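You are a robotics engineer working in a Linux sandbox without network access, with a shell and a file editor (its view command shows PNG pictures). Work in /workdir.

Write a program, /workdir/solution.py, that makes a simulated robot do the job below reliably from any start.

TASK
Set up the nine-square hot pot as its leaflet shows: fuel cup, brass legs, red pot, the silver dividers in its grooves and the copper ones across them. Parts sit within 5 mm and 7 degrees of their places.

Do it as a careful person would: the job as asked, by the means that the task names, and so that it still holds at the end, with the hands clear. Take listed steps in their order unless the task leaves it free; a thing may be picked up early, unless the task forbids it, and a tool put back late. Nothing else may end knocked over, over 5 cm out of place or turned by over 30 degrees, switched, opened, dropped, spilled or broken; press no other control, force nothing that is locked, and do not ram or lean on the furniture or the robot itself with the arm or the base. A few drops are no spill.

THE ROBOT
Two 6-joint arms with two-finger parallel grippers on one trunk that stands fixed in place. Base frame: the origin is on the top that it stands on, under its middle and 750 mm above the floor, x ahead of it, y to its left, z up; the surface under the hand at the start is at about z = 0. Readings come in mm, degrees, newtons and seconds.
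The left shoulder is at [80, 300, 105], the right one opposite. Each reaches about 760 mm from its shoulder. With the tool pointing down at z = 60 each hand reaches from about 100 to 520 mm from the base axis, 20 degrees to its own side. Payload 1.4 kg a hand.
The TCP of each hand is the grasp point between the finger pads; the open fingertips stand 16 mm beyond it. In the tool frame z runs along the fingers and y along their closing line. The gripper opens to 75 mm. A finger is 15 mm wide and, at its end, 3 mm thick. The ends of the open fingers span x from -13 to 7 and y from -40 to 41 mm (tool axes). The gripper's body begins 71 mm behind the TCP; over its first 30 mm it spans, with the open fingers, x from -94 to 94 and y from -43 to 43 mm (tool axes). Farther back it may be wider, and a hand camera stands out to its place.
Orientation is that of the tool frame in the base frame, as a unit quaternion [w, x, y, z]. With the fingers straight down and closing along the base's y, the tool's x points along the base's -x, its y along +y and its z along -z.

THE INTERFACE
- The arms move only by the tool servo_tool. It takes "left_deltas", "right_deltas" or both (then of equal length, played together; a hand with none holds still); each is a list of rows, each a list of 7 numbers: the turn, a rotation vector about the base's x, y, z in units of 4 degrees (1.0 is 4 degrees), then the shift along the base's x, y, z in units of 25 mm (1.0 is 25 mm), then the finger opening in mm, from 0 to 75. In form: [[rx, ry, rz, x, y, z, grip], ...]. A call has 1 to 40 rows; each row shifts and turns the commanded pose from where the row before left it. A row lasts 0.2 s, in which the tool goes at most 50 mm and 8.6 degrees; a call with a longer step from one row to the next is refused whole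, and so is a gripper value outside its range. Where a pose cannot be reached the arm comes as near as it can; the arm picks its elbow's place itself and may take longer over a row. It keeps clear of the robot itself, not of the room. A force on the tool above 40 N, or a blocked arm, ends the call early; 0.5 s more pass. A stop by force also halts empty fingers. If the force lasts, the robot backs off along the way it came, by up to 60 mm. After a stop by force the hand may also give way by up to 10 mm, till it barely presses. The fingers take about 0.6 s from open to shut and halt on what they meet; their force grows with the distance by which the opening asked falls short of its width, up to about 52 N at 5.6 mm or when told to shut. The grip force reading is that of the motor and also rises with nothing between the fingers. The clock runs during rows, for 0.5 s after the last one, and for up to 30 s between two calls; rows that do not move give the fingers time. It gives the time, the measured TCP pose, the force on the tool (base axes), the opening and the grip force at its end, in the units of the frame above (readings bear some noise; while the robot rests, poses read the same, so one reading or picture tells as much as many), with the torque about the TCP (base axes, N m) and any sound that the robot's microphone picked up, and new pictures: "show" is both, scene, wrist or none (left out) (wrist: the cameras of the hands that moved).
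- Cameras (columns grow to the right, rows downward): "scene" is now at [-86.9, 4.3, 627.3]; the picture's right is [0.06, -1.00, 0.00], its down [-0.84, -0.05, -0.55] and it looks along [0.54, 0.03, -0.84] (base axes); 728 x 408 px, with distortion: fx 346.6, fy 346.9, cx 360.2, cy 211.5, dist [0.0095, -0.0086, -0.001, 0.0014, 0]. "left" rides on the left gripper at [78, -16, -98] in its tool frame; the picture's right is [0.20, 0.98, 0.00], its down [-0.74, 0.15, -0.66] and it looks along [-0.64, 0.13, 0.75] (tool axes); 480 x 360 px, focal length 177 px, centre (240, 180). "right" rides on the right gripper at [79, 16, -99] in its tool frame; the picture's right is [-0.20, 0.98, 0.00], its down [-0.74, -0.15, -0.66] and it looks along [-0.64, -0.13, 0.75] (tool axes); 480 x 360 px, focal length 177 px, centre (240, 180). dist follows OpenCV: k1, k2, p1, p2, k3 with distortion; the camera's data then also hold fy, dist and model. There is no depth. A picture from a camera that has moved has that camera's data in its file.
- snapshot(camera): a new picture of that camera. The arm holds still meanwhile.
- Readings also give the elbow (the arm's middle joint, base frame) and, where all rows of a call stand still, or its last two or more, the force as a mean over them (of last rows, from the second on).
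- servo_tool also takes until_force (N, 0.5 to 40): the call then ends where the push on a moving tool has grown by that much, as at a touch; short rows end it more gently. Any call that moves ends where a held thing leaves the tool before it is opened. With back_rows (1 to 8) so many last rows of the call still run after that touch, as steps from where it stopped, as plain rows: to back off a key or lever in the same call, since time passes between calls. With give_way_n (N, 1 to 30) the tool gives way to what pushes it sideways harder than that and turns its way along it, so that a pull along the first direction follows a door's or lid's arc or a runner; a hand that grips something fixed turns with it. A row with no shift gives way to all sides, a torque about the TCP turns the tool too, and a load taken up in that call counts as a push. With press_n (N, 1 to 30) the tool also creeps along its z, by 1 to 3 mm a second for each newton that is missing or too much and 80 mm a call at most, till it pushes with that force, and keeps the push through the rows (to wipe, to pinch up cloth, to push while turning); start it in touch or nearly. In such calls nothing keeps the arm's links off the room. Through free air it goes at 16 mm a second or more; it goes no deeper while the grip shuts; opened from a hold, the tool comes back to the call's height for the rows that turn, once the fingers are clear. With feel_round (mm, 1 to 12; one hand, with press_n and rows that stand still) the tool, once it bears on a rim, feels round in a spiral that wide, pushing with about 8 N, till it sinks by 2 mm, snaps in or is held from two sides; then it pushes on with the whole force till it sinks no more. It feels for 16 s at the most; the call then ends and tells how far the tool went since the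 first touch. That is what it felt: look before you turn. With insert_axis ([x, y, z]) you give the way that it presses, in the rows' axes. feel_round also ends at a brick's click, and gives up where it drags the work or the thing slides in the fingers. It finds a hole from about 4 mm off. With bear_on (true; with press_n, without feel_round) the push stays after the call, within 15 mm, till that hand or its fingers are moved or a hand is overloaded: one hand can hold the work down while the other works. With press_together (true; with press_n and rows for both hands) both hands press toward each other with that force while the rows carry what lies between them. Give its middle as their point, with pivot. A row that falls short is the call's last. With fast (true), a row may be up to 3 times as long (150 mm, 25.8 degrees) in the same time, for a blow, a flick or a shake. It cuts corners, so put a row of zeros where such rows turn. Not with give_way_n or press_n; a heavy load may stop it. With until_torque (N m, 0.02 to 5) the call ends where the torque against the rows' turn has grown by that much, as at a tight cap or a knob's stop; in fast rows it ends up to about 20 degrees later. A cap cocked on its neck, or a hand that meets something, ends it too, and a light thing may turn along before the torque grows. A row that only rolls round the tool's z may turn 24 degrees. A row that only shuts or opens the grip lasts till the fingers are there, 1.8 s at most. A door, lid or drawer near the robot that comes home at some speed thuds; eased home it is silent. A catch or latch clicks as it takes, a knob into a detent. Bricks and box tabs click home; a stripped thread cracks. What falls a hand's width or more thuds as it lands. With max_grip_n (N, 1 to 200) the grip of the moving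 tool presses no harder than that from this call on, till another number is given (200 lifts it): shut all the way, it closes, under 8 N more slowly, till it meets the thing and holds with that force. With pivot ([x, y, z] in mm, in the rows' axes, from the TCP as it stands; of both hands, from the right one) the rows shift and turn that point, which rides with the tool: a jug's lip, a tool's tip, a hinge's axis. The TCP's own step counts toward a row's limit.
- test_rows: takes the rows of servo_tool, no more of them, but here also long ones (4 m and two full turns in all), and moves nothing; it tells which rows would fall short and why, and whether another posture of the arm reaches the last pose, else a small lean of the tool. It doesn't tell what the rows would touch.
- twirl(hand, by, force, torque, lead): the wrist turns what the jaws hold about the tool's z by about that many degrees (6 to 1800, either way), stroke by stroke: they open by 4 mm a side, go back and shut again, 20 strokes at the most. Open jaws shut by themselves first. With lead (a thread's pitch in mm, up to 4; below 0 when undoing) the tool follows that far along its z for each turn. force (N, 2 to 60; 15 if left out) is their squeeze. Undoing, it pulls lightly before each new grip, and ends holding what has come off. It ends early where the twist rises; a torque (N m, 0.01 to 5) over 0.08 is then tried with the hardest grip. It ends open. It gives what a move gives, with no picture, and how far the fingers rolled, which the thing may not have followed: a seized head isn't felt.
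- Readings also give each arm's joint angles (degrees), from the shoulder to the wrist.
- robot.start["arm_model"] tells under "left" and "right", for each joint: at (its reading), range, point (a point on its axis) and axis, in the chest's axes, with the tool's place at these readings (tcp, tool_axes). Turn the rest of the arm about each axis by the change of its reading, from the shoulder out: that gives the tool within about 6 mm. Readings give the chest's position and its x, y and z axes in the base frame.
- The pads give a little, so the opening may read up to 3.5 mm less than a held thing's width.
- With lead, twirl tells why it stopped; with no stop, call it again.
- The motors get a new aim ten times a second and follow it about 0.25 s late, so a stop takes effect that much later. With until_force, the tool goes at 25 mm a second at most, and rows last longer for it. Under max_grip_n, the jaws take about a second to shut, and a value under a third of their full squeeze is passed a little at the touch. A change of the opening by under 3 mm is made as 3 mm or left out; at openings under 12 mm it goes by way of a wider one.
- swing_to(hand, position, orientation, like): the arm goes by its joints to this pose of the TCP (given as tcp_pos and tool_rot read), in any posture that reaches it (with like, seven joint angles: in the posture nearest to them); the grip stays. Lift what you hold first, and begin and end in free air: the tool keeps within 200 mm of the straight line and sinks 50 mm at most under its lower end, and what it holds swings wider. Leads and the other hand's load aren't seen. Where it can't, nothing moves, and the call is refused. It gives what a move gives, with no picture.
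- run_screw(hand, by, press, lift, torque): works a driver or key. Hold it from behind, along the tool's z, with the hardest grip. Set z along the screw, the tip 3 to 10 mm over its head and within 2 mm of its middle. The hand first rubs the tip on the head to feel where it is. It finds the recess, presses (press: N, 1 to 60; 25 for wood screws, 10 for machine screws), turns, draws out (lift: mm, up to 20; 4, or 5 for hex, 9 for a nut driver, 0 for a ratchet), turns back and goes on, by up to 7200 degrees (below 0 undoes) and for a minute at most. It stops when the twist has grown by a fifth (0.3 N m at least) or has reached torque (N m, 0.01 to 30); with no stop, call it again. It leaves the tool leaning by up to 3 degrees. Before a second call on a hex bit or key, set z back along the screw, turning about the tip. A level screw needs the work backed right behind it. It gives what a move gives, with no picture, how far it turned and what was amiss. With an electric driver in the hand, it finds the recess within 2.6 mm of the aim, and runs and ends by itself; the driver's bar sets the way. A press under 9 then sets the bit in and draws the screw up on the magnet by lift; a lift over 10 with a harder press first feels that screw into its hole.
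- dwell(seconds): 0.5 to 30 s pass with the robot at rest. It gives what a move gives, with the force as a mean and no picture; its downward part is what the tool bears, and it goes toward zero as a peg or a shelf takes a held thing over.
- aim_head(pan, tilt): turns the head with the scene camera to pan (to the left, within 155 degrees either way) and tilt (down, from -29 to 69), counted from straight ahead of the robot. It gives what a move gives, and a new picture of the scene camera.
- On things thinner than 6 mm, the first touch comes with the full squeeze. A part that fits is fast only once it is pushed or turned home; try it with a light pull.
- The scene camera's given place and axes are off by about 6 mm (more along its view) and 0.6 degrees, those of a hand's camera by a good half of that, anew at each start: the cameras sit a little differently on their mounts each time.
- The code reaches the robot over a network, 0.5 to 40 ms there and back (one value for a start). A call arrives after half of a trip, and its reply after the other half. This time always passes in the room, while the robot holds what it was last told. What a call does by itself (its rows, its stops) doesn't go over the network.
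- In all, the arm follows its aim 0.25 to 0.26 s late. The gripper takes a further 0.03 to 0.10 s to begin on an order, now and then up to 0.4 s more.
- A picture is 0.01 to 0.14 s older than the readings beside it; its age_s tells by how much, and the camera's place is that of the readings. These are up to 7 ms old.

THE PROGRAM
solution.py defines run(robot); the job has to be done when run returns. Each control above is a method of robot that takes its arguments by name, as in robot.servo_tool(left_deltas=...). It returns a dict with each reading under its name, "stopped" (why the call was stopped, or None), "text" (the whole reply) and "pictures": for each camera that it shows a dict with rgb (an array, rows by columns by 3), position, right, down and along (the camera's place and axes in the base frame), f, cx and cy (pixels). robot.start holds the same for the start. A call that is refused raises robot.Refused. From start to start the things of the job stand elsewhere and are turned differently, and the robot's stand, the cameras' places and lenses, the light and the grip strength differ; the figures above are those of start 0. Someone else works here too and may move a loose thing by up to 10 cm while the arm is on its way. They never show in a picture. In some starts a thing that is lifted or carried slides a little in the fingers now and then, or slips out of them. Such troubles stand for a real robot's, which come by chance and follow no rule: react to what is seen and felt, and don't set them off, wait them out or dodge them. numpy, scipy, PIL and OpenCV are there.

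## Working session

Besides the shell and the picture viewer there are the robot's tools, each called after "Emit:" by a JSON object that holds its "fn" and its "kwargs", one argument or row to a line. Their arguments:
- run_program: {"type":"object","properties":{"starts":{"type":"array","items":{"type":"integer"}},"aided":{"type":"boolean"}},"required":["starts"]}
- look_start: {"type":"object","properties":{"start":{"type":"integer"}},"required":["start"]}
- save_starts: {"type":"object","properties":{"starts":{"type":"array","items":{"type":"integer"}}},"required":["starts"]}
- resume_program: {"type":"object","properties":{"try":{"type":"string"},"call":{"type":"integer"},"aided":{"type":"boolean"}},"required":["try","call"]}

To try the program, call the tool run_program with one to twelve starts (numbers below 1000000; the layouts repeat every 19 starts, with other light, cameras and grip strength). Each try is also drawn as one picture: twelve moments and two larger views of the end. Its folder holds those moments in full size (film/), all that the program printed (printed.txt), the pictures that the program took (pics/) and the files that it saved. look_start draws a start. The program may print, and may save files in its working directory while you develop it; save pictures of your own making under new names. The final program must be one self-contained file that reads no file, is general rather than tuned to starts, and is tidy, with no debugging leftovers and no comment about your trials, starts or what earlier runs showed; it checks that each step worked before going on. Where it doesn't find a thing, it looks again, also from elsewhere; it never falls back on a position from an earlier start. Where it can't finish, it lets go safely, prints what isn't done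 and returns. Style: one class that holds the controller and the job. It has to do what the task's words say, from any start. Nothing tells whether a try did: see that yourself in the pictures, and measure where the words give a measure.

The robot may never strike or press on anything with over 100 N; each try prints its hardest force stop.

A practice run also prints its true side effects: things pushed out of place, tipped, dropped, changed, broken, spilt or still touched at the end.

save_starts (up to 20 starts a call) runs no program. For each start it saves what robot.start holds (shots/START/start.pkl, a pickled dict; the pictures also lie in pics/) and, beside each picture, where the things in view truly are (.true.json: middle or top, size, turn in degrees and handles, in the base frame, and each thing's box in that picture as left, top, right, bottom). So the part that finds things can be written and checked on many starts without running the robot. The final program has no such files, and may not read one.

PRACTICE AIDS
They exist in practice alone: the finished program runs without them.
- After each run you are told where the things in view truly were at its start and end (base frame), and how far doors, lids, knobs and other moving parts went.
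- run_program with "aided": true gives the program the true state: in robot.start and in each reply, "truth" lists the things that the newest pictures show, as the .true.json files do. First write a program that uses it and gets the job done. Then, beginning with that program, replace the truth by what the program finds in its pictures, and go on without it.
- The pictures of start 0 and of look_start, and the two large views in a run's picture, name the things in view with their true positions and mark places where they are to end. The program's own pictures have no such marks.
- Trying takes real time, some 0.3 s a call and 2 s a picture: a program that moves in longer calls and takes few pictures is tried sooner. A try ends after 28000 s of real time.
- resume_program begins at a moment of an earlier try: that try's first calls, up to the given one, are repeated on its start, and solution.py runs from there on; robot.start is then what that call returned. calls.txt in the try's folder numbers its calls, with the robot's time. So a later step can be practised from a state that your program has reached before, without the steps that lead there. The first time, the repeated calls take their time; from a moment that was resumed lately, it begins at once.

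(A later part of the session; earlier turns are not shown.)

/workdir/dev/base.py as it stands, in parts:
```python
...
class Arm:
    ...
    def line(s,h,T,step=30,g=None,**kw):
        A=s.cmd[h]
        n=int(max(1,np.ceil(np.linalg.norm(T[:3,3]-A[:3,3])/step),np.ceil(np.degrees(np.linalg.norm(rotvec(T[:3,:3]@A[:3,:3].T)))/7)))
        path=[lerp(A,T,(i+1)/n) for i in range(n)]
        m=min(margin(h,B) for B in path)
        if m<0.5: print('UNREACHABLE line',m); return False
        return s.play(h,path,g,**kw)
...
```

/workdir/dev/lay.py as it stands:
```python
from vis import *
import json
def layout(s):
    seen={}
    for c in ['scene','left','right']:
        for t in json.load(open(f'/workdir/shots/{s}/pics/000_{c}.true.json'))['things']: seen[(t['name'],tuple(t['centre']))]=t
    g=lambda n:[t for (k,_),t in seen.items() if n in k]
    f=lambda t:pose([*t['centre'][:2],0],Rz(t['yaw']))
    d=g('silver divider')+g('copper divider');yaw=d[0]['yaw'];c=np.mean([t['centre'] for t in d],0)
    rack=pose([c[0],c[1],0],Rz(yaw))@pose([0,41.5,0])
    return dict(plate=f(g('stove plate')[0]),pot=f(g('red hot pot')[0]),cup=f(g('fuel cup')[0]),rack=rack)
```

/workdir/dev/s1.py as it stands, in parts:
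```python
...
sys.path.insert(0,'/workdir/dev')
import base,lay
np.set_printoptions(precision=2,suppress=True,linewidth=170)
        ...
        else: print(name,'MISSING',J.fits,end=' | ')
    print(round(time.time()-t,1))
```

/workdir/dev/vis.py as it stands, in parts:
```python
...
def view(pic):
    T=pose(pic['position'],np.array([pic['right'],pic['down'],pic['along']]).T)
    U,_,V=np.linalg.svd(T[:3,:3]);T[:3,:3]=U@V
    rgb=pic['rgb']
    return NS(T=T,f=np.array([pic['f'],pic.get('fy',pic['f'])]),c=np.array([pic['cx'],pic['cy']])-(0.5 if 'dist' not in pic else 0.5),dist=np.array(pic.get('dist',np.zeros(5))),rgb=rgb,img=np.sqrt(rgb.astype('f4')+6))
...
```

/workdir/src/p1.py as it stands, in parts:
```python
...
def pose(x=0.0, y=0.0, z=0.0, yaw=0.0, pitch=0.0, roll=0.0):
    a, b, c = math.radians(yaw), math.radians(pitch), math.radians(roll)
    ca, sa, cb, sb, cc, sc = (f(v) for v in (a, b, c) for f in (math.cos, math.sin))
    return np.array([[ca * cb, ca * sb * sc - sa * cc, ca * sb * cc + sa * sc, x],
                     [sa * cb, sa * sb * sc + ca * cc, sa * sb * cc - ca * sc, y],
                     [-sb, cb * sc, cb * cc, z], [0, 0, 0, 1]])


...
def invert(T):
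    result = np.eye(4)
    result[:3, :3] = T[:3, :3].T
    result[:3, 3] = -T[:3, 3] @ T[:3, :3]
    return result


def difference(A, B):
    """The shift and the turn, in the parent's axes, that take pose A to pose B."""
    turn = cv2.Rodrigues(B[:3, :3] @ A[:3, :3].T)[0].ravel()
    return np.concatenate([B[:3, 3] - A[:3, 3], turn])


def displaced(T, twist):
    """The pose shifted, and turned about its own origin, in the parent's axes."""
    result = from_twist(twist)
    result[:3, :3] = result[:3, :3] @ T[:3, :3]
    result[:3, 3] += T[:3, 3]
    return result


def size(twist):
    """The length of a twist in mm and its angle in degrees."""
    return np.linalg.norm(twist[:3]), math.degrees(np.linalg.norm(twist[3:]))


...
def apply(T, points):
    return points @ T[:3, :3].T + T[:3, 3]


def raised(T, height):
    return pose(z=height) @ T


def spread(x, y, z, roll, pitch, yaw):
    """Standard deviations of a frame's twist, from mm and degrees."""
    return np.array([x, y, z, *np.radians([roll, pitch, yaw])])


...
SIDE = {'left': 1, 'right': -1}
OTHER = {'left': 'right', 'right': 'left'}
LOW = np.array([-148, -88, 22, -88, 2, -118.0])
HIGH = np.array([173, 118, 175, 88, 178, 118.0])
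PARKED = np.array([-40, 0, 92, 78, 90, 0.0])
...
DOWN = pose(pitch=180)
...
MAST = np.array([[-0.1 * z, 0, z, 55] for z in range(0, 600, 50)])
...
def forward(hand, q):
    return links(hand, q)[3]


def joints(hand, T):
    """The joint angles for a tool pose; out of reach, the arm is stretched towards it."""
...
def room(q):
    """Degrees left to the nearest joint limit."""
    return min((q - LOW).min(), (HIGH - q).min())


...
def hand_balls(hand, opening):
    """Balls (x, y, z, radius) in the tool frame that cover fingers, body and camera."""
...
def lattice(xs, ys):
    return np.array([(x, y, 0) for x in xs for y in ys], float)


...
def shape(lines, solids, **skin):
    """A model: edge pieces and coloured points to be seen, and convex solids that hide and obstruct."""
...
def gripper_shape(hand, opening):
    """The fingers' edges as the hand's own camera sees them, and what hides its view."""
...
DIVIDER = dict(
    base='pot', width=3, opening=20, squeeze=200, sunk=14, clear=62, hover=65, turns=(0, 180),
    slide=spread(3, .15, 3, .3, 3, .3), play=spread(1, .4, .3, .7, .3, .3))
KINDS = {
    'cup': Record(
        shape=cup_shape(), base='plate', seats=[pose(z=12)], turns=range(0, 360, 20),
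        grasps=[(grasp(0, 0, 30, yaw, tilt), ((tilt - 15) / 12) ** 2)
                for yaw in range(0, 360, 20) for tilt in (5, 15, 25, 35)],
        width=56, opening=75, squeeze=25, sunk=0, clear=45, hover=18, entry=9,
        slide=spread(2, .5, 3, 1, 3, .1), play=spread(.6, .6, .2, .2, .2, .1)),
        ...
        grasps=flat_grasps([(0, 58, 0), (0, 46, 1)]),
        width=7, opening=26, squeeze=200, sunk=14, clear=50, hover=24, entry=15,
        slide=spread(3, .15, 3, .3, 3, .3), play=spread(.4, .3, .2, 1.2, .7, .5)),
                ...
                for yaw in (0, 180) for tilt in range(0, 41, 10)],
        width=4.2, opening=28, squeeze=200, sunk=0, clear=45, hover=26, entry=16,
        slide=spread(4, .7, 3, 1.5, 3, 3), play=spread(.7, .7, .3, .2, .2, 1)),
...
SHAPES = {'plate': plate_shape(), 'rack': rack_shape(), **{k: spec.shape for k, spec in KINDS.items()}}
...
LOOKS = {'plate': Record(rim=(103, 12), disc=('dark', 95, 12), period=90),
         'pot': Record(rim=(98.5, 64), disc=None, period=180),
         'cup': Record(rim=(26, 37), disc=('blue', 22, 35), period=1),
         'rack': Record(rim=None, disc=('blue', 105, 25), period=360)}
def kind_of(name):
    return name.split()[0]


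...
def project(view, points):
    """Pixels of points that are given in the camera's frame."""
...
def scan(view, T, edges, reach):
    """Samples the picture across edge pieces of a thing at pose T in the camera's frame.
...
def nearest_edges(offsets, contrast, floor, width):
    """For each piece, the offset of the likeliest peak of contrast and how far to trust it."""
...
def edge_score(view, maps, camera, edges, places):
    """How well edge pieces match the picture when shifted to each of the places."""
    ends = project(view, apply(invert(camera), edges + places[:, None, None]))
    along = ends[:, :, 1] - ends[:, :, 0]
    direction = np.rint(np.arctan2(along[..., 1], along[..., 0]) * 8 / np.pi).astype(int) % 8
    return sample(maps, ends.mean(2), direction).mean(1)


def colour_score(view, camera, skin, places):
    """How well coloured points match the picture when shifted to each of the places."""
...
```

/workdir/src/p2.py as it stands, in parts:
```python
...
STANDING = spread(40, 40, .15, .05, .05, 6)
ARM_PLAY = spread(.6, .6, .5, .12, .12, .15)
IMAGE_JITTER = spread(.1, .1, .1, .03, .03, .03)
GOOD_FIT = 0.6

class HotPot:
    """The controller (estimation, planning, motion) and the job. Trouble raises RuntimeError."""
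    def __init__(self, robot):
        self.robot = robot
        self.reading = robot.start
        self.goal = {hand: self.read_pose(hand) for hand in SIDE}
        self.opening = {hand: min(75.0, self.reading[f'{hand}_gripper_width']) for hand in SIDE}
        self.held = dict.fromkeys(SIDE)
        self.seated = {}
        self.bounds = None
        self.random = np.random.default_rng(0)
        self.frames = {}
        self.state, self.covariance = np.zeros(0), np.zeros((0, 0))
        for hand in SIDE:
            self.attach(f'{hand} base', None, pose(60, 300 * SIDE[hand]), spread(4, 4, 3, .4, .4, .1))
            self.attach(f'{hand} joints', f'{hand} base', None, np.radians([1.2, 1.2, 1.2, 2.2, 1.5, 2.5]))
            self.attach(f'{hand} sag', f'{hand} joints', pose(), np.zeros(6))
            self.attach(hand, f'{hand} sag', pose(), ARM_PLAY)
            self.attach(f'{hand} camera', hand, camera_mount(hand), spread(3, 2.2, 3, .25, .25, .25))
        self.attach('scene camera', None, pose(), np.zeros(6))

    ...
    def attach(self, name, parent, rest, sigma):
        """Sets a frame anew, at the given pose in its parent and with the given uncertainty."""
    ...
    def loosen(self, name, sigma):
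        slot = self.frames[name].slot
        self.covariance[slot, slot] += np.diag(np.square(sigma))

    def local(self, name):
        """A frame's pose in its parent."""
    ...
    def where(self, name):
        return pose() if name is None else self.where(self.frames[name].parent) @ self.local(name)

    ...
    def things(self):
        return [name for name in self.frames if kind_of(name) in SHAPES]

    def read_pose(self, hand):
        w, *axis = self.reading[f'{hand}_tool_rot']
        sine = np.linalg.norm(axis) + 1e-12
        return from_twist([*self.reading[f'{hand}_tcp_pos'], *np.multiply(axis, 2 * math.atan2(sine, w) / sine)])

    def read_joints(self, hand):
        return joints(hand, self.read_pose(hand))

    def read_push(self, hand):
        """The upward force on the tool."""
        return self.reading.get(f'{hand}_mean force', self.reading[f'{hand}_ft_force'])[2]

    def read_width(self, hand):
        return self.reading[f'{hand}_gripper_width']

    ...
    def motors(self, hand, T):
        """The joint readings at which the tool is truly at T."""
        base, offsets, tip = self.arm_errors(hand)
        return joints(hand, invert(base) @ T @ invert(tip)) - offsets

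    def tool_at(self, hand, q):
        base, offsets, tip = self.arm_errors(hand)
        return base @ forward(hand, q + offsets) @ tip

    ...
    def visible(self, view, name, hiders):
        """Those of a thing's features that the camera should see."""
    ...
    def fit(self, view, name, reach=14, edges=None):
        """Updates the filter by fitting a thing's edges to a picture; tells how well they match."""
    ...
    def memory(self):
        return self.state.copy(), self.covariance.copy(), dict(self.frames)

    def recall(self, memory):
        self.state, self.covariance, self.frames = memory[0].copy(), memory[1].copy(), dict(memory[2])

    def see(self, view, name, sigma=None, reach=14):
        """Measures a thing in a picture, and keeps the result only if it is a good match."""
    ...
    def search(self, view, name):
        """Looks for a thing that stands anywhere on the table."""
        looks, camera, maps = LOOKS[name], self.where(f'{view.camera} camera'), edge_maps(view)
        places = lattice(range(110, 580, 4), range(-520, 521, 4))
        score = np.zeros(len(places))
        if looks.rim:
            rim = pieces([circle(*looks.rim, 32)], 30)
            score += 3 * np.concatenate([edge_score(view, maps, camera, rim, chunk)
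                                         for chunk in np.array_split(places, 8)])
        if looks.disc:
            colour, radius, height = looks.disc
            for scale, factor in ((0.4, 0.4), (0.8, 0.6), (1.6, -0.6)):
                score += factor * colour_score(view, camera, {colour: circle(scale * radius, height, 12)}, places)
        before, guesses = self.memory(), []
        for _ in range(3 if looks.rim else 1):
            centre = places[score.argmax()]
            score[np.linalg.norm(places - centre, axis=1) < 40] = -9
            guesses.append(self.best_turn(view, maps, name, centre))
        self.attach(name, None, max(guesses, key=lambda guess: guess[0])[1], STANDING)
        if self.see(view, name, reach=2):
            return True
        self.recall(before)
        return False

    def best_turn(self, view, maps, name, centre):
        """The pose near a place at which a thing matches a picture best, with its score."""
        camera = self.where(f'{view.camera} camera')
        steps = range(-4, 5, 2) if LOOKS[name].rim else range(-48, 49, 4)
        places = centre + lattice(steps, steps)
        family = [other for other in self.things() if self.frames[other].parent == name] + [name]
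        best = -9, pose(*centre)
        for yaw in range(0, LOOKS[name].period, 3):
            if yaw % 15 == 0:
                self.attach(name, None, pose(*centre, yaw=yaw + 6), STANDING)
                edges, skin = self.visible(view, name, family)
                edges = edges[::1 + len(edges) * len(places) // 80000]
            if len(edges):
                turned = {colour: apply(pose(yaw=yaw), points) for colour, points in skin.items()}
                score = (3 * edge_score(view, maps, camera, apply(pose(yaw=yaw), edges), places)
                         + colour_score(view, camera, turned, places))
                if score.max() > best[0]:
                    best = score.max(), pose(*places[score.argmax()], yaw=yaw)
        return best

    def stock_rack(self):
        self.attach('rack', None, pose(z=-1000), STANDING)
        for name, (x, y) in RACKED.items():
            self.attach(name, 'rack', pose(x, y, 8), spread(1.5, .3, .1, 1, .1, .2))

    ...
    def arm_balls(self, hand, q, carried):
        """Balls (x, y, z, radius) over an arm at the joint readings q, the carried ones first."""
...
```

```bash
cd /workdir/src; python - <<'EOF'
a=open('p1.py').read();b=open('p2.py').read()
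def rep(s,x,y):
    assert s.count(x)==1,(s.count(x),x);return s.replace(x,y)
i=b.index('        before, guesses = self.memory()');j=b.index('    def stock_rack')
b=b[:i]+'''        before, guesses = self.memory(), []
        for _ in range(3 if looks.rim else 1):
            centre = places[score.argmax()]
            score[np.linalg.norm(places - centre, axis=1) < 40] = -9
            guess = pose(*centre), range(0, looks.period, 3)
            if not looks.rim:
                rough = self.best_pose(view, maps, name, pose(*centre), range(0, 360, 6), range(-90, 91, 9), 0)
                guess = rough[1], range(-9, 10, 2)
            guesses.append(self.best_pose(view, maps, name, *guess, range(-8, 9, 2), 3))
        self.attach(name, None, max(guesses, key=lambda guess: guess[0])[1], STANDING)
        if self.see(view, name, reach=2):
            return True
        self.recall(before)
        return False

    def best_pose(self, view, maps, name, T, yaws, steps, edge_weight):
        """Of the poses turned and shifted from T, the one that matches a picture best, with its score."""
        camera = self.where(f'{view.camera} camera')
        places = T[:3, 3] + lattice(steps, steps)
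        family = [other for other in self.things() if self.frames[other].parent == name] + [name]
        best = -9, T
        for count, yaw in enumerate(yaws):
            turned = pose(yaw=yaw) @ pose(*-T[:3, 3]) @ T
            if count % 4 == 0:
                self.attach(name, None, pose(*T[:3, 3]) @ turned, STANDING)
                edges, skin = self.visible(view, name, family)
            score = colour_score(view, camera, {c: apply(turned, points) for c, points in skin.items()}, places)
            if edge_weight and len(edges):
                score += edge_weight * edge_score(view, maps, camera, apply(turned, edges), places)
            if score.max() > best[0]:
                best = score.max(), pose(*places[score.argmax()]) @ turned
        return best

'''+b[j:]
open('p1.py','w').write(a);open('p2.py','w').write(b)
EOF
cd ../dev; cat > show.py <<'EOF'
# drawing helpers for the solution's views; exec after the solution
def overlay(J,v,names,scale=3,crop=None,gamma=.7,pad=25):
    im=(255*(v.rgb/255.)**gamma).astype('uint8');im=cv2.resize(im,None,fx=scale,fy=scale,interpolation=cv2.INTER_CUBIC);ov=im.copy();allU=[]
    for name in names:
        E=J.visible(v,name,J.things())[0] if isinstance(name,str) else name[1]
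        if not isinstance(name,str): name=name[0]
        if not len(E): continue
        T=invert(J.where(v.camera+' camera'))@J.where(name);U=project(v,apply(T,E));allU.append(U.reshape(-1,2))
        o,c,w,_=scan(v,T,E,4);m,t=nearest_edges(o,c,v.floor,.7);ok=(t>0)&(abs(m)<.8)
        for (a,b),k in zip(U,ok):
            a,b=a*.8+b*.2,a*.2+b*.8
            cv2.line(ov,tuple(int(x) for x in ((a+.5)*scale-.5)*8),tuple(int(x) for x in ((b+.5)*scale-.5)*8),(0,255,0) if k else (255,0,255),1,cv2.LINE_AA,3)
    im=cv2.addWeighted(im,.25,ov,.75,0)
    if crop=='auto':
        if not allU: return im
        U=np.concatenate(allU);crop=[*np.maximum(U.min(0)-pad,0).astype(int),*(U.max(0)+pad).astype(int)]
    if crop: im=im[crop[1]*scale:crop[3]*scale,crop[0]*scale:crop[2]*scale]
    return im
def tile(ims,out,cols):
    w=max(m.shape[1] for m in ims);h=max(m.shape[0] for m in ims)
    W=np.zeros((h*((len(ims)+cols-1)//cols),w*cols,3),'uint8')
    for i,m in enumerate(ims): W[(i//cols)*h:(i//cols)*h+m.shape[0],(i%cols)*w:(i%cols)*w+m.shape[1]]=m
    cv2.imwrite(out,W[...,::-1])
EOF
sed -i "s/^import base,lay/import base,lay\nexec(open('show.py').read());ims=[]/; s/^    print(round(time.time()-t,1))/    print(round(time.time()-t,1))\n    if n in (0,3,17): ims.append(overlay(J,v,['rack'],5,'auto',pad=5))/" s1.py; echo "tile(ims,'a.png',3)" >> s1.py; python s1.py 2>&1 | sed 's/np.float64//g'
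```

```text
{'plate': (472, (29, 18, 4)), 'rack': (766, (8, 8, 4)), 'cup': (96, (13, 14, 4)), 'leg': (78, (3, 7, 4)), 'pot': (444, (43, 18, 4)), 'silver': (142, (4, 8, 4)), 'copper': (142, (4, 8, 4))}
0 0.21 plate [ 1. -0.] -0.3 [((0.9), 185, 0.3)] | pot [ 2. -2.] -0.7 [((0.93), 123, 1.2)] | cup [ 2. -5.] 0.0 [((0.93), 24, 0.2)] | rack [-3. -3.] -0.3 [((0.94), 359, 0.4)] | 5.1
1 0.2 plate [ 8. -3.] 0.6 [((0.85), 141, 1.5)] | pot [ 0. -4.] -0.5 [((0.87), 109, 0.9)] | cup [ 4. -4.] 0.0 [((0.86), 19, 0.1)] | rack [ 5. -5.] -0.2 [((0.79), 374, 0.3)] | 5.1
2 0.15 plate [6. 0.] -0.6 [((0.89), 151, 1.0)] | pot [ 5. -2.] -1.2 [((0.9), 120, 0.9)] | cup [ 4. -5.] 0.0 [((0.94), 18, 0.1)] | rack [-0. -3.] -0.4 [((0.91), 245, 0.4)] | 5.0
3 0.21 plate [ 7. -3.] 0.0 [((0.89), 169, 0.5)] | pot [ 3. -4.] 0.3 [((0.86), 115, 1.0)] | cup [ 5. -3.] 0.0 [((0.9), 21, 0.1)] | rack [ 3. -4.] -0.4 [((0.75), 338, 0.6)] | 5.3
4 0.17 plate [  3. -14.] 0.1 [((0.9), 146, 0.5)] | pot [  2. -14.] 0.1 [((0.93), 116, 0.6)] | cup [  4. -14.] 0.0 [((0.93), 19, 0.0)] | rack [  5. -14.] 0.1 [((0.88), 286, 0.6)] | 5.0
5 0.2 plate [2. 0.] -0.0 [((0.9), 176, 2.2)] | pot [-1.  0.] 0.5 [((0.93), 117, 0.5)] | cup [3. 1.] 0.0 [((0.9), 23, 0.1)] | rack [3. 0.] 0.4 [((0.88), 390, 0.7)] | 5.1
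6 0.21 plate [-3. -0.] 0.3 [((0.86), 149, 0.4)] | pot [-6. -2.] -0.1 [((0.88), 100, 1.2)] | cup [-4. -3.] 0.0 [((0.93), 20, 0.1)] | rack [-4. -3.] -0.1 [((0.9), 374, 0.7)] | 5.1
7 0.15 plate [-6. -0.] -0.7 [((0.87), 163, 1.4)] | pot [-7. -5.] -0.9 [((0.9), 129, 2.5)] | cup [-9. -8.] 0.0 [((0.92), 21, 0.1)] | rack [-10.  -7.] -1.0 [((0.85), 310, 0.6)] | 5.0
8 0.17 plate [-3. -2.] 0.5 [((0.88), 171, 1.1)] | pot [-5.  1.] 0.5 [((0.88), 98, 0.7)] | cup [-1.  0.] 0.0 [((0.96), 22, 0.2)] | rack [-1.  0.] 0.0 [((0.9), 410, 0.5)] | 5.1
9 0.2 plate [6. 9.] 0.7 [((0.91), 177, 1.0)] | pot [-1.  6.] 0.2 [((0.92), 134, 1.7)] | cup [2. 7.] 0.0 [((0.9), 23, 0.1)] | rack [4. 5.] -0.0 [((0.89), 275, 0.3)] | 5.0
10 0.15 plate [ 9. -4.] -0.3 [((0.9), 143, 0.5)] | pot [ 6. -3.] -0.5 [((0.86), 79, 0.7)] | cup [ 9. -5.] 0.0 [((0.93), 20, 0.2)] | rack [ 5. -5.] 0.2 [((0.85), 336, 0.6)] | 4.9
11 0.16 plate [-4. -5.] -0.0 [((0.9), 170, 1.0)] | pot [-8. -7.] -0.9 [((0.89), 105, 1.3)] | cup [-6. -8.] 0.0 [((0.95), 21, 0.1)] | rack [-6. -9.] 0.0 [((0.94), 339, 0.2)] | 5.3
12 0.15 plate [ 2. -5.] -0.9 [((0.93), 145, 1.1)] | pot [ 2. -7.] -1.5 [((0.88), 98, 1.3)] | cup [  2. -10.] 0.0 [((0.96), 20, 0.1)] | rack [-4. -8.] -1.0 [((0.9), 301, 0.1)] | 5.3
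13 0.15 plate [ 9. -3.] 0.6 [((0.85), 142, 0.4)] | pot [ 3. -4.] 0.3 [((0.85), 99, 1.0)] | cup [ 5. -5.] -0.0 [((0.84), 19, 0.1)] | rack [ 7. -4.] -0.3 [((0.76), 320, 1.2)] | 5.3
14 0.26 plate [2. 1.] -0.6 [((0.9), 194, 1.6)] | pot [2. 0.] -0.1 [((0.89), 118, 0.9)] | cup [3. 0.] 0.0 [((0.95), 23, 0.1)] | rack [ 2. -1.] -0.2 [((0.88), 423, 0.2)] | 5.3
15 0.15 plate [11.  7.] 0.3 [((0.9), 143, 2.1)] | pot [5. 3.] 0.3 [((0.9), 112, 1.3)] | cup [9. 4.] 0.0 [((0.89), 19, 0.1)] | rack [11.  3.] 0.4 [((0.9), 273, 0.1)] | 5.2
16 0.25 plate [5. 5.] 0.0 [((0.85), 175, 1.8)] | pot [2. 3.] -0.4 [((0.88), 97, 0.9)] | cup [3. 3.] 0.0 [((0.85), 21, 0.2)] | rack [6. 4.] 0.1 [((0.8), 390, 0.5)] | 4.9
17 0.15 plate [ 5. -0.] 0.4 [((0.85), 159, 0.9)] | pot [-1. -4.] 0.3 [((0.88), 113, 1.5)] | cup [ 2. -3.] -0.0 [((0.9), 21, 0.1)] | rack [ 3. -5.] -0.3 [((0.77), 350, 0.3)] | 5.2
18 0.19 plate [7. 0.] 0.4 [((0.89), 151, 0.3)] | pot [ 2. -0.] 0.4 [((0.9), 95, 1.0)] | cup [ 5. -0.] 0.0 [((0.93), 19, 0.1)] | rack [ 5. -2.] -0.4 [((0.92), 318, 0.6)] | 5.2
```

View /workdir/dev/a.png

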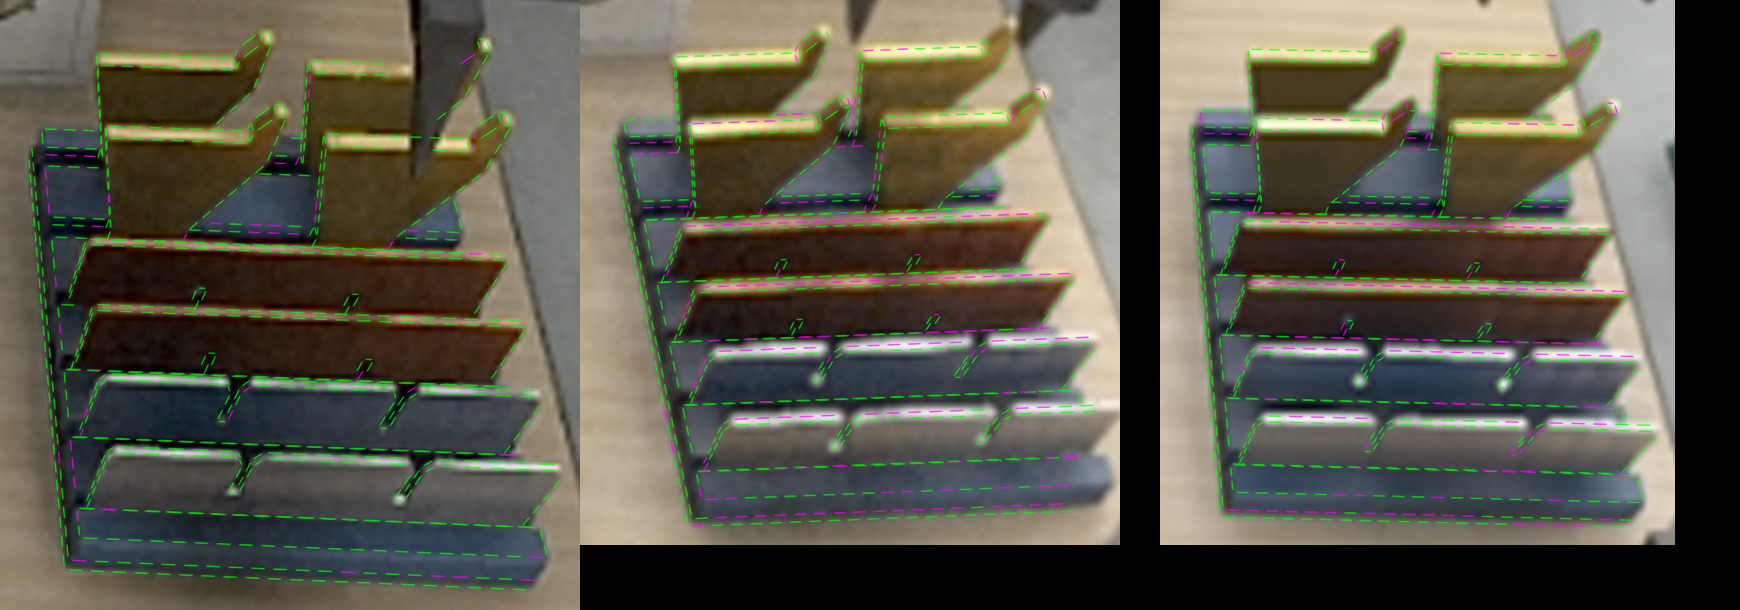

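```bash
cd /workdir/src; python - <<'EOF'
a=open('p1.py').read()
def rep(s,x,y):
    assert s.count(x)==1,(s.count(x),x);return s.replace(x,y)
a=rep(a,"sunk=14, clear=62, hover=65","sunk=14, top=52, hover=65")
a=rep(a,"sunk=0, clear=45, hover=18","sunk=0, top=38, hover=18")
a=rep(a,"sunk=14, clear=50,","sunk=14, top=78,")
a=rep(a,"sunk=0, clear=45, hover=26","sunk=0, top=64, hover=26")
open('p1.py','w').write(a)
EOF
cat > p3.py <<'EOF'
    def clearance(self, hand, path, opening, load=None, skip=None):
        """The gap between an arm with its load (kind, pose in the hand) and all else, along a path."""
        carried = hand_balls(hand, opening)
        if load:
            points = apply(load[1], SHAPES[load[0]].edges[::2].mean(1))
            carried = np.r_[carried, np.c_[points, np.zeros(len(points))]]
        balls = np.array([self.arm_balls(hand, q, carried) for q in path])
        centres, radii = balls[..., :3], balls[..., 3]
        x, y, z = centres.transpose(2, 0, 1)
        back, left, right = self.bounds
        gap = np.minimum.reduce([z, (back - x) * 0.9 + z * 0.43,
                                 np.maximum(z - CLUTTER, np.minimum(left - y, y - right))])
        other = OTHER[hand]
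        others = self.arm_balls(other, self.read_joints(other), hand_balls(other, self.read_width(other)))
        for ball in np.r_[MAST, others]:
            gap = np.minimum(gap, np.linalg.norm(centres - ball[:3], axis=2) - ball[3] - 8)
        for name in self.things():
            if name not in (skip, self.held[hand]):
                model, points = SHAPES[kind_of(name)], apply(invert(self.where(name)), centres)
                near = np.linalg.norm(points - model.centre, axis=2) - radii < model.radius + 25
                depth = np.tensordot(points[near], model.planes[..., :3], (1, 2)) + model.planes[..., 3]
                gap[near] = np.minimum(gap[near], depth.max(2).min(1))
        return (gap - radii).min(1)

    def load_of(self, hand):
        name = self.held[hand]
        return name and (kind_of(name), self.local(name))

    def nearest(self, hand, T):
        """Joint readings that put the tool at T's place, leaning it if the joint limits demand it."""
        for _ in range(20):
            q = self.motors(hand, T)
            allowed = np.clip(q, LOW + 2.5, HIGH - 2.5)
            if np.abs(q - allowed).max() < 0.1:
                break
            T = np.c_[self.tool_at(hand, allowed)[:, :3], T[:, 3]]
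        return allowed

    def straight(self, hand, A, B):
        twist = difference(A, B)
        count = math.ceil(max(size(twist)[0] / 10, size(twist)[1] / 3, 1))
        return [self.nearest(hand, displaced(A, twist * t)) for t in np.linspace(0, 1, count + 1)]

    def swing(self, hand, a, b):
        """A path between joint readings that keeps to an even height and keeps the load upright."""
        A, B = self.tool_at(hand, a), self.tool_at(hand, b)
        up = self.local(self.held[hand])[:3, 2] if self.held[hand] else None
        count = math.ceil(max(size(difference(A, B))[0] / 14, np.abs(b - a).max() / 4, 1))
        path = []
        for t in np.linspace(0, 1, count + 1):
            T, blend = self.tool_at(hand, a + t * (b - a)), A + t * (B - A)
            T[2, 3] = blend[2, 3]
            if up is not None:
                T = displaced(T, [0, 0, 0, *np.cross(T[:3, :3] @ up, blend[:3, :3] @ up)])
            path.append(self.nearest(hand, T))
        return path

    def route(self, hand, T, opening):
        """A path to T that passes well over all things: up, across and down."""
        start, best = self.tool_at(hand, joints(hand, self.goal[hand])), (-np.inf, None)
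        for height, inward in itertools.product(range(0, 301, 30), (0, 70)):
            if 0 < height < min(start[2, 3], T[2, 3]):
                continue
            ups = []
            for end in (start, T):
                toward = np.r_[[60, 300 * SIDE[hand]] - end[:2, 3], 0]
                high = raised(end, max(0, height - end[2, 3]))
                ups.append(self.straight(hand, end, high))
                if inward:
                    ups[-1] += self.straight(hand, high, pose(*toward * inward / np.linalg.norm(toward)) @ high)
            path = ups[0] + self.swing(hand, ups[0][-1], ups[1][-1]) + ups[1][::-1]
            gap = self.clearance(hand, path, opening, self.load_of(hand))
            places = np.array([forward(hand, q)[:3, 3] for q in path])
            near_ends = [gap[i] - 2 + 0.15 * np.linalg.norm(places - places[i], axis=1) for i in (0, -1)]
            slack = (gap - np.minimum(22, np.minimum(*near_ends))).min()
            if slack >= 0:
                return path
            if slack > best[0] and gap.min() > min(4, gap[0] - 1, gap[-1] - 1):
                best = slack, path
        if best[1] is None:
            raise RuntimeError(f'the {hand} arm has no clear way')
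        return best[1]

    def strain(self, hand, T, rise):
        """The cost of bringing the tool to T and straight up from there, as to the joint limits."""
        spare = room(self.motors(hand, T))
        if spare > 3:
            spare = min(spare, room(self.motors(hand, raised(T, rise))))
        return max(0, 14 - spare) ** 2 / 25 if spare > 3 else np.inf

    def crowding(self, hand, T, rise, opening, skip):
        """The cost of bringing the open hand to T and up from there, as to the things around it."""
        path = [self.nearest(hand, raised(T, height)) for height in np.linspace(0, rise, 5)]
        gap = self.clearance(hand, path, opening, skip=skip).min()
        return max(0, 10 - gap) ** 2 / 12 if gap > 2 else np.inf

    def plan_for(self, kind, seat):
        """The best hand, part and grasp for filling a seat, or None."""
        spec, base = KINDS[kind], self.where(KINDS[kind].base)
        parts = {name: self.where(name) for name in self.things()
                 if kind_of(name) == kind and name not in self.seated}
        options = []
        for hand, (index, (G, cost)) in itertools.product(SIDE, enumerate(spec.grasps)):
            picks = [(self.strain(hand, T @ G, spec.sunk + 4), name) for name, T in parts.items()]
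            if min(picks)[0] < np.inf:
                puts = [(self.strain(hand, base @ spec.seats[seat] @ pose(yaw=turn) @ G, spec.hover), turn)
                        for turn in spec.turns]
                options += [(cost + a + b, hand, index, name, turn)
                            for (a, name), (b, turn) in itertools.product(picks, puts) if a + b < np.inf]
        best, known = None, {}
        for cost, hand, index, name, turn in sorted(options):
            if best and cost >= best.cost:
                break
            G, place = spec.grasps[index][0], spec.seats[seat] @ pose(yaw=turn)
            rise, ends = spec.top - G[2, 3] + 28, (parts[name] @ G, base @ place @ G)
            for key, T, skip in ((name, ends[0], None), (turn, ends[1], name)):
                if cost < np.inf and (hand, index, key) not in known:
                    known[hand, index, key] = self.crowding(hand, T, rise, spec.opening, skip)
                cost += known.get((hand, index, key), 0)
            cost += np.abs(self.motors(hand, ends[0]) - self.motors(hand, ends[1])).max() / 100
            if cost < (best.cost if best else np.inf):
                best = Record(cost=cost, hand=hand, name=name, spec=spec, grasp=G, rise=rise, seat=seat,
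                              place=place)
        return best

    def open_seats(self, kind):
        taken = [seat for name, seat in self.seated.items() if kind_of(name) == kind]
        return [seat for seat in range(len(KINDS[kind].seats)) if seat not in taken]

    def plan(self, kind):
        """The plan for the hardest open seat, which the other parts would only make harder."""
        plans = [self.plan_for(kind, seat) for seat in self.open_seats(kind)]
        if not any(plans):
            raise RuntimeError(f'no hand can bring the {kind} to its place')
        return max(filter(None, plans), key=lambda plan: plan.cost)

    # ---- moving

    def play(self, hand, poses, rest=2, **options):
        """Sends the tool through poses, given as they are read, and lets it come to rest."""
        twists = [difference(a, b) for a, b in zip([self.goal[hand]] + poses, poses)] + [np.zeros(6)] * rest
        rows = [[*np.r_[np.degrees(t[3:]) / 4, t[:3] / 25].tolist(), float(self.opening[hand])] for t in twists]
        before = self.read_pose(hand)
        for first in range(0, len(rows), 40):
            self.reading = self.robot.servo_tool(**{f'{hand}_deltas': rows[first:first + 40]}, **options)
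            if self.reading['stopped']:
                break
        self.forget_play(hand, *size(difference(before, self.read_pose(hand))))
        self.goal[hand] = poses[-1] if poses else self.goal[hand]
        short, askew = size(difference(self.read_pose(hand), self.goal[hand]))
        if self.reading['stopped'] or short > 20 or askew > 7:
            self.goal[hand] = self.read_pose(hand)
            raise RuntimeError(f'the {hand} arm stopped short: {self.reading["stopped"]}')

    def forget_play(self, hand, distance, angle):
        """The further an arm has moved, the less is known of the play in its joints."""
        kept, slot = math.exp(-distance / 120 - angle / 40) * 0.9, self.frames[hand].slot
        self.state[slot] *= kept
        self.covariance[slot] *= kept
        self.covariance[:, slot] *= kept
        self.loosen(hand, ARM_PLAY * math.sqrt(1 - kept ** 2))
        self.loosen(f'{hand} joints', np.full(6, math.radians(0.04) * math.sqrt(distance / 300)))

    def follow(self, hand, path, pace):
        """Runs along joint readings, easing in and out, at the most pace mm in a row."""
        poses = [self.goal[hand]] + [forward(hand, q) for q in path]
        path = np.array([joints(hand, poses[0])] + path)
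        steps = [size(difference(a, b)) for a, b in zip(poses, poses[1:])]
        effort = np.cumsum([0] + [max(mm / pace, angle / min(8, pace / 4), 1e-6) for mm, angle in steps])
        t = np.linspace(0, 1, math.ceil(1.5 * effort[-1]) + 1)[1:]
        timed = np.transpose([np.interp(effort[-1] * t * t * (3 - 2 * t), effort, q) for q in path.T])
        self.play(hand, [forward(hand, q) for q in timed])

    def move(self, hand, T, pace=15):
        self.follow(hand, self.straight(hand, self.tool_at(hand, joints(hand, self.goal[hand])), T), pace)

    def travel(self, hand, T):
        path = self.route(hand, T, self.read_width(hand) if self.held[hand] else self.opening[hand])
        self.follow(hand, path, 28 if self.held[hand] else 44)

    def trim(self, hand, tolerance=0.6):
        """Makes up for the distance by which the soft arm has come to rest off its goal."""
        goal = self.goal[hand]
        for _ in range(3):
            error = difference(self.read_pose(hand), goal)
            if np.linalg.norm(error[:3] * [1, 1, 0.5]) < tolerance and size(error)[1] < 0.7 * tolerance:
                return
            self.goal[hand] = displaced(goal, -0.8 * error)
            self.play(hand, [goal])

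    def grip(self, hand, opening, **options):
        self.opening[hand] = opening
        self.play(hand, [], rest=5, **options)

    def park(self, hand):
        if np.abs(self.read_joints(hand) - PARKED).max() > 8:
            self.travel(hand, self.tool_at(hand, PARKED))

    # ---- finding things

    def gaze(self, hand, point, roll=0, lean=0):
        """Points a hand's camera at a place from a safe height, and takes a picture."""
        azimuth = math.degrees(math.atan2(point[1] - 300 * SIDE[hand], point[0] - 60))
        T = pose(*point, yaw=azimuth, pitch=-28, roll=lean) @ pose(z=150, yaw=roll) @ DOWN
        self.park(OTHER[hand])
        self.travel(hand, T)
        return self.snapshot(hand)

    def views_of_table(self):
        """Pictures from more and more places: the head's first, then the hands'."""
        for hand in SIDE:
            self.park(hand)
        yield self.snapshot('scene')
        for pan in (20, -20, 0):
            yield self.aim_head(pan, HEAD_TILT)
        for hand, x, y in itertools.product(SIDE, (250, 420), (50, 280)):
            if not self.held[hand]:
                yield self.gaze(hand, (x, y * SIDE[hand], 70))

    def find(self, names):
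        for view in self.views_of_table():
            names = [name for name in names if not self.search(view, name)]
            if not names:
                return
        raise RuntimeError(f'the {names[0]} is nowhere to be seen')

    def check_mount(self, hand):
        """Finds how a hand's camera sits on its mount from where it sees the fingers."""
        good = 0
        for opening in (75, 36, 55, 20, 66, 45):
            self.grip(hand, opening)
            before = self.memory()
            result = self.fit(self.snapshot(hand), hand, 4, gripper_shape(hand, self.read_width(hand)).edges)
            if result.share < 0.75 or result.surprise > 4:
                self.recall(before)
            good += result.share >= 0.75 and result.surprise <= 4
            if good == 2:
                return

    def survey(self):
        """Finds the things, and learns each arm's errors by looking at them from several sides."""
        self.bounds = 560, 1000, -1000
        for hand in SIDE:
            self.move(hand, raised(self.where(hand), 55), 25)
        for hand in SIDE:
            self.park(hand)
            self.check_mount(hand)
        self.aim_head(0, HEAD_TILT)
        self.stock_rack()
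        self.find(list(LOOKS))
        self.fence()
        for hand, own in (('right', 'rack'), ('left', 'pot')):
            for name, roll, lean in (('plate', 0, 0), ('plate', 70, 12), ('plate', -70, -12), (own, 0, 0)):
                view = self.gaze(hand, self.where(name)[:3, 3] + [0, 0, 25 if name == 'plate' else 55], roll, lean)
                if self.see(view, name):
                    for other in LOOKS:
                        if other != name:
                            self.see(view, other)

    def fence(self):
        """Beyond the job's things the table isn't known to be free: behind, to the left and right."""
        points = np.concatenate([apply(self.where(name), SHAPES[name].edges[:, 0]) for name in LOOKS])
        self.bounds = points[:, 0].max() + 12, points[:, 1].max() + 45, points[:, 1].min() - 45

    def locate(self, view, name):
        """Measures a thing anew; if it isn't where it was, it is searched for."""
        return self.see(view, name) or self.see(view, name, NUDGED)

    # ---- the steps of the job

    def pick(self, plan):
        hand, name, spec = plan.hand, plan.name, plan.spec
        stand = 'rack' if self.frames[name].parent == 'rack' else name
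        self.park(OTHER[hand])
        self.opening[hand] = spec.opening
        self.travel(hand, raised(self.where(name) @ plan.grasp, plan.rise + 8))
        for height in (plan.rise - 8, 0):
            view = self.snapshot(hand)
            if not self.locate(view, stand):
                self.find([stand])
                raise RuntimeError(f'the {stand} has been moved')
            if stand != name:
                self.see(view, name)
            self.move(hand, raised(self.where(name) @ plan.grasp, height))
            self.trim(hand, 0.8)
        self.grip(hand, 0, max_grip_n=spec.squeeze)
        if abs(self.read_width(hand) - spec.width) > 2 + spec.width / 20:
            raise RuntimeError(f'the {name} is not between the fingers')
        self.held[hand] = name
        self.attach(name, hand, invert(plan.grasp), spec.slide)
        if stand != name:
            self.loosen(stand, spread(1, 1, 0, 0, 0, 0.4))
        self.move(hand, raised(self.where(hand), spec.sunk + 20), 8)
        self.see(self.snapshot(hand), name)

    def tool_for(self, plan, height):
        """The tool's pose at which the held part stands at a height over its seat."""
        return raised(self.where(plan.spec.base) @ plan.place, height) @ invert(self.local(plan.name))

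    def line_up(self, plan):
        hand, spec = plan.hand, plan.spec
        for count in range(4):
            view = self.snapshot(hand)
            self.see(view, plan.name, spec.slide * [1, 0, 1, 0, 1, 0] * (count == 0))
            self.locate(view, spec.base)
            off, askew = size(difference(self.where(hand), self.tool_for(plan, spec.hover)) * [1, 1, .3, 1, 1, 1])
            if count and off < 1.2 and askew < 0.8:
                return
            self.move(hand, self.tool_for(plan, spec.hover))
            self.trim(hand)

    def lower(self, plan):
        """Lowers the held part into its seat, a little at a time; tells if it got all the way."""
        hand, spec = plan.hand, plan.spec
        self.move(hand, self.tool_for(plan, spec.entry + 4), 6)
        self.trim(hand)
        free = self.read_push(hand)
        for height in np.linspace(spec.entry - 4, -4, math.ceil(spec.entry / 8) + 1):
            self.move(hand, self.tool_for(plan, height), 3)
            left = self.where(hand)[2, 3] - self.tool_for(plan, 0)[2, 3]
            if left - height > 2.5 and self.read_push(hand) - free > 6:
                return left < 3
        return True

    def place(self, plan):
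        hand, name, spec = plan.hand, plan.name, plan.spec
        self.travel(hand, self.tool_for(plan, spec.hover + 12))
        for _ in range(4):
            self.line_up(plan)
            if self.lower(plan):
                break
            self.move(hand, self.tool_for(plan, spec.hover), 8)
        else:
            raise RuntimeError(f'the {name} does not go in')
        self.move(hand, self.tool_for(plan, 0), 3)
        self.grip(hand, spec.opening)
        self.held[hand], self.seated[name] = None, plan.seat
        self.attach(name, spec.base, plan.place, spec.play)
        self.move(hand, raised(self.where(hand), plan.rise))
        view = self.snapshot(hand)
        self.locate(view, spec.base)
        self.see(view, name)

    def run(self):
        self.survey()
        for kind in KINDS:
            while self.open_seats(kind):
                plan = self.plan(kind)
                self.pick(plan)
                self.place(plan)
        for hand in SIDE:
            self.park(hand)


def run(robot):
    HotPot(robot).run()
EOF
sed -i 's/^GOOD_FIT = 0.6/NUDGED = spread(8, 8, 0, 0, 0, 4)\nGOOD_FIT = 0.6\nCLUTTER = 65\nHEAD_TILT = 58/' p2.py
cat > ../dev/sim.py <<'EOF'
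# kinematic dry run of the planner with perfect vision
import sys,pickle,time,os
os.environ['OMP_NUM_THREADS']='1';os.environ['OPENBLAS_NUM_THREADS']='1'
exec(''.join(open(f'/workdir/src/p{i}.py').read() for i in (1,2,3)))
sys.path.insert(0,'/workdir/dev')
import lay
from scipy.spatial.transform import Rotation as Rot
np.set_printoptions(precision=1,suppress=True,linewidth=170)
class Fake:
    def __init__(s,n):
        s.start=pickle.load(open(f'/workdir/shots/{n}/start.pkl','rb'));s.calls=0;s.rows=0;s.J=None;s.w={h:75 for h in SIDE};s.minroom=99
    def servo_tool(s,left_deltas=None,right_deltas=None,**k):
        d=dict(s.start);s.calls+=1
        for h,rows in(('left',left_deltas),('right',right_deltas)):
            for r in rows or []:
                assert np.linalg.norm(r[:3])*4<8.6 and np.linalg.norm(r[3:6])<2,r
                s.T[h]=displaced(s.T[h],np.r_[25*np.array(r[3:6]),np.radians(4*np.array(r[:3]))]);s.rows+=1;s.w[h]=r[6];s.minroom=min(s.minroom,room(joints(h,s.T[h])))
            d[h+'_tcp_pos']=s.T[h][:3,3];q=Rot.from_matrix(s.T[h][:3,:3]).as_quat();d[h+'_tool_rot']=q[[3,0,1,2]];d[h+'_gripper_width']=s.w[h] or s.width
        return d
class Dry(HotPot):
    def snapshot(s,c): s.pics+=1
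    def aim_head(s,*a): pass
    def see(s,*a,**k): return True
    def check_mount(s,h): pass
    def search(s,v,name): s.attach(name,None,s.Y[name],STANDING);return True
    def route(s,h,T,o):
        p=super().route(h,T,o);g=s.clearance(h,p,o,s.load_of(h));s.gaps.append(g.min());return p
    def plan(s,kind):
        p=super().plan(kind);s.robot.width=p.spec.width;G=p.grasp
        tilt=-np.degrees(np.arcsin(G[2,0]));print(f' {kind[:3]}:{p.hand[0]}{p.cost:.1f}/t{tilt:.0f}',end='',flush=True);return p
def go(n,Y=None):
    R=Fake(n);J=Dry(R);R.T={h:J.read_pose(h) for h in SIDE};J.Y=Y or lay.layout(n);J.pics=0;J.gaps=[];t=time.time();print(n,end='')
    try: J.run()
    except RuntimeError as e: print(' FAIL',e,end='')
    print(f' | calls {R.calls} rows {R.rows} pics {J.pics} gap {min(J.gaps):.1f} room {R.minroom:.1f} {time.time()-t:.0f}s');return J
if __name__=='__main__':
    for n in map(int,sys.argv[1:]): go(n)
EOF
cd ../dev; (python sim.py 0 1 2 3 4 5 6 7 8 9 > /tmp/o1 2>&1 &  python sim.py 10 11 12 13 14 15 16 17 18 > /tmp/o2 2>&1; wait); cat /tmp/o1 /tmp/o2
```

```text
0 cup:l4.3/t15 FAIL no hand can bring the leg to its place | calls 27 rows 303 pics 15 gap 15.0 room 3.4 3s
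1 cup:l4.2/t15 leg:l5.6/t35 FAIL the left arm has no clear way | calls 32 rows 359 pics 18 gap -3.0 room 2.5 3s
2 cup:l4.4/t15 FAIL no hand can bring the leg to its place | calls 27 rows 307 pics 15 gap -4.4 room 3.1 3s
3 cup:l4.2/t5 leg:l13.6/t45 leg:l13.9/t55 FAIL no hand can bring the leg to its place | calls 55 rows 541 pics 27 gap -18.4 room 2.5 6s
4 FAIL the left arm has no clear way | calls 9 rows 134 pics 5 gap -3.8 room 3.0 1s
5 cup:l4.3/t15 leg:l3.4/t25 FAIL the left arm has no clear way | calls 32 rows 355 pics 18 gap -5.0 room 2.5 4s
6 cup:l4.2/t15 leg:l2.1/t20 leg:l0.6/t20 leg:l6.5/t40 FAIL no hand can bring the leg to its place | calls 69 rows 660 pics 33 gap -10.9 room 2.5 6s
7 cup:r4.4/t15 leg:r2.0/t15 leg:r1.6/t15 leg:r0.7/t20 leg:r0.3/t20 pot:r0.4/t20 sil:r3.4/t25 sil:r3.1/t20 cop:r5.2/t20 cop:r5.7/t20 | calls 178 rows 1631 pics 69 gap -5.0 room 2.5 10s
8 cup:l4.0/t5 leg:l3.5/t25 leg:l5.7/t30 FAIL no hand can bring the leg to its place | calls 55 rows 560 pics 27 gap -4.6 room 2.5 7s
9 cup:l4.1/t5 FAIL no hand can bring the leg to its place | calls 27 rows 331 pics 15 gap -8.5 room 3.4 6s
10 cup:l4.2/t15 leg:l4.9/t30 leg:l4.0/t40 FAIL no hand can bring the leg to its place | calls 55 rows 555 pics 27 gap -5.0 room 2.8 6s
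11 cup:l3.8/t5 leg:l14.2/t50 FAIL no hand can bring the leg to its place | calls 41 rows 446 pics 21 gap -0.3 room 2.5 5s
12 cup:l4.3/t15 leg:l10.9/t40 leg:l7.8/t45 FAIL no hand can bring the leg to its place | calls 56 rows 565 pics 27 gap 8.0 room 2.5 6s
13 cup:l4.2/t15 FAIL no hand can bring the leg to its place | calls 27 rows 306 pics 15 gap -4.2 room 2.5 5s
14 cup:l3.9/t5 leg:l10.3/t45 leg:l13.9/t55 FAIL the left arm has no clear way | calls 41 rows 416 pics 21 gap -17.4 room 3.2 5s
15 cup:l4.3/t15 FAIL no hand can bring the leg to its place | calls 27 rows 300 pics 15 gap 15.5 room 2.9 3s
16 cup:l4.3/t15 leg:l7.1/t40 leg:l10.7/t50 FAIL no hand can bring the leg to its place | calls 55 rows 565 pics 27 gap 0.9 room 2.5 7s
17 cup:l4.3/t15 leg:l7.0/t40 leg:l7.9/t45 FAIL no hand can bring the leg to its place | calls 55 rows 538 pics 27 gap -8.3 room 3.5 6s
18 cup:l4.3/t15 leg:l10.6/t45 leg:l10.7/t50 FAIL no hand can bring the leg to its place | calls 55 rows 528 pics 27 gap 7.8 room 2.8 6s
```

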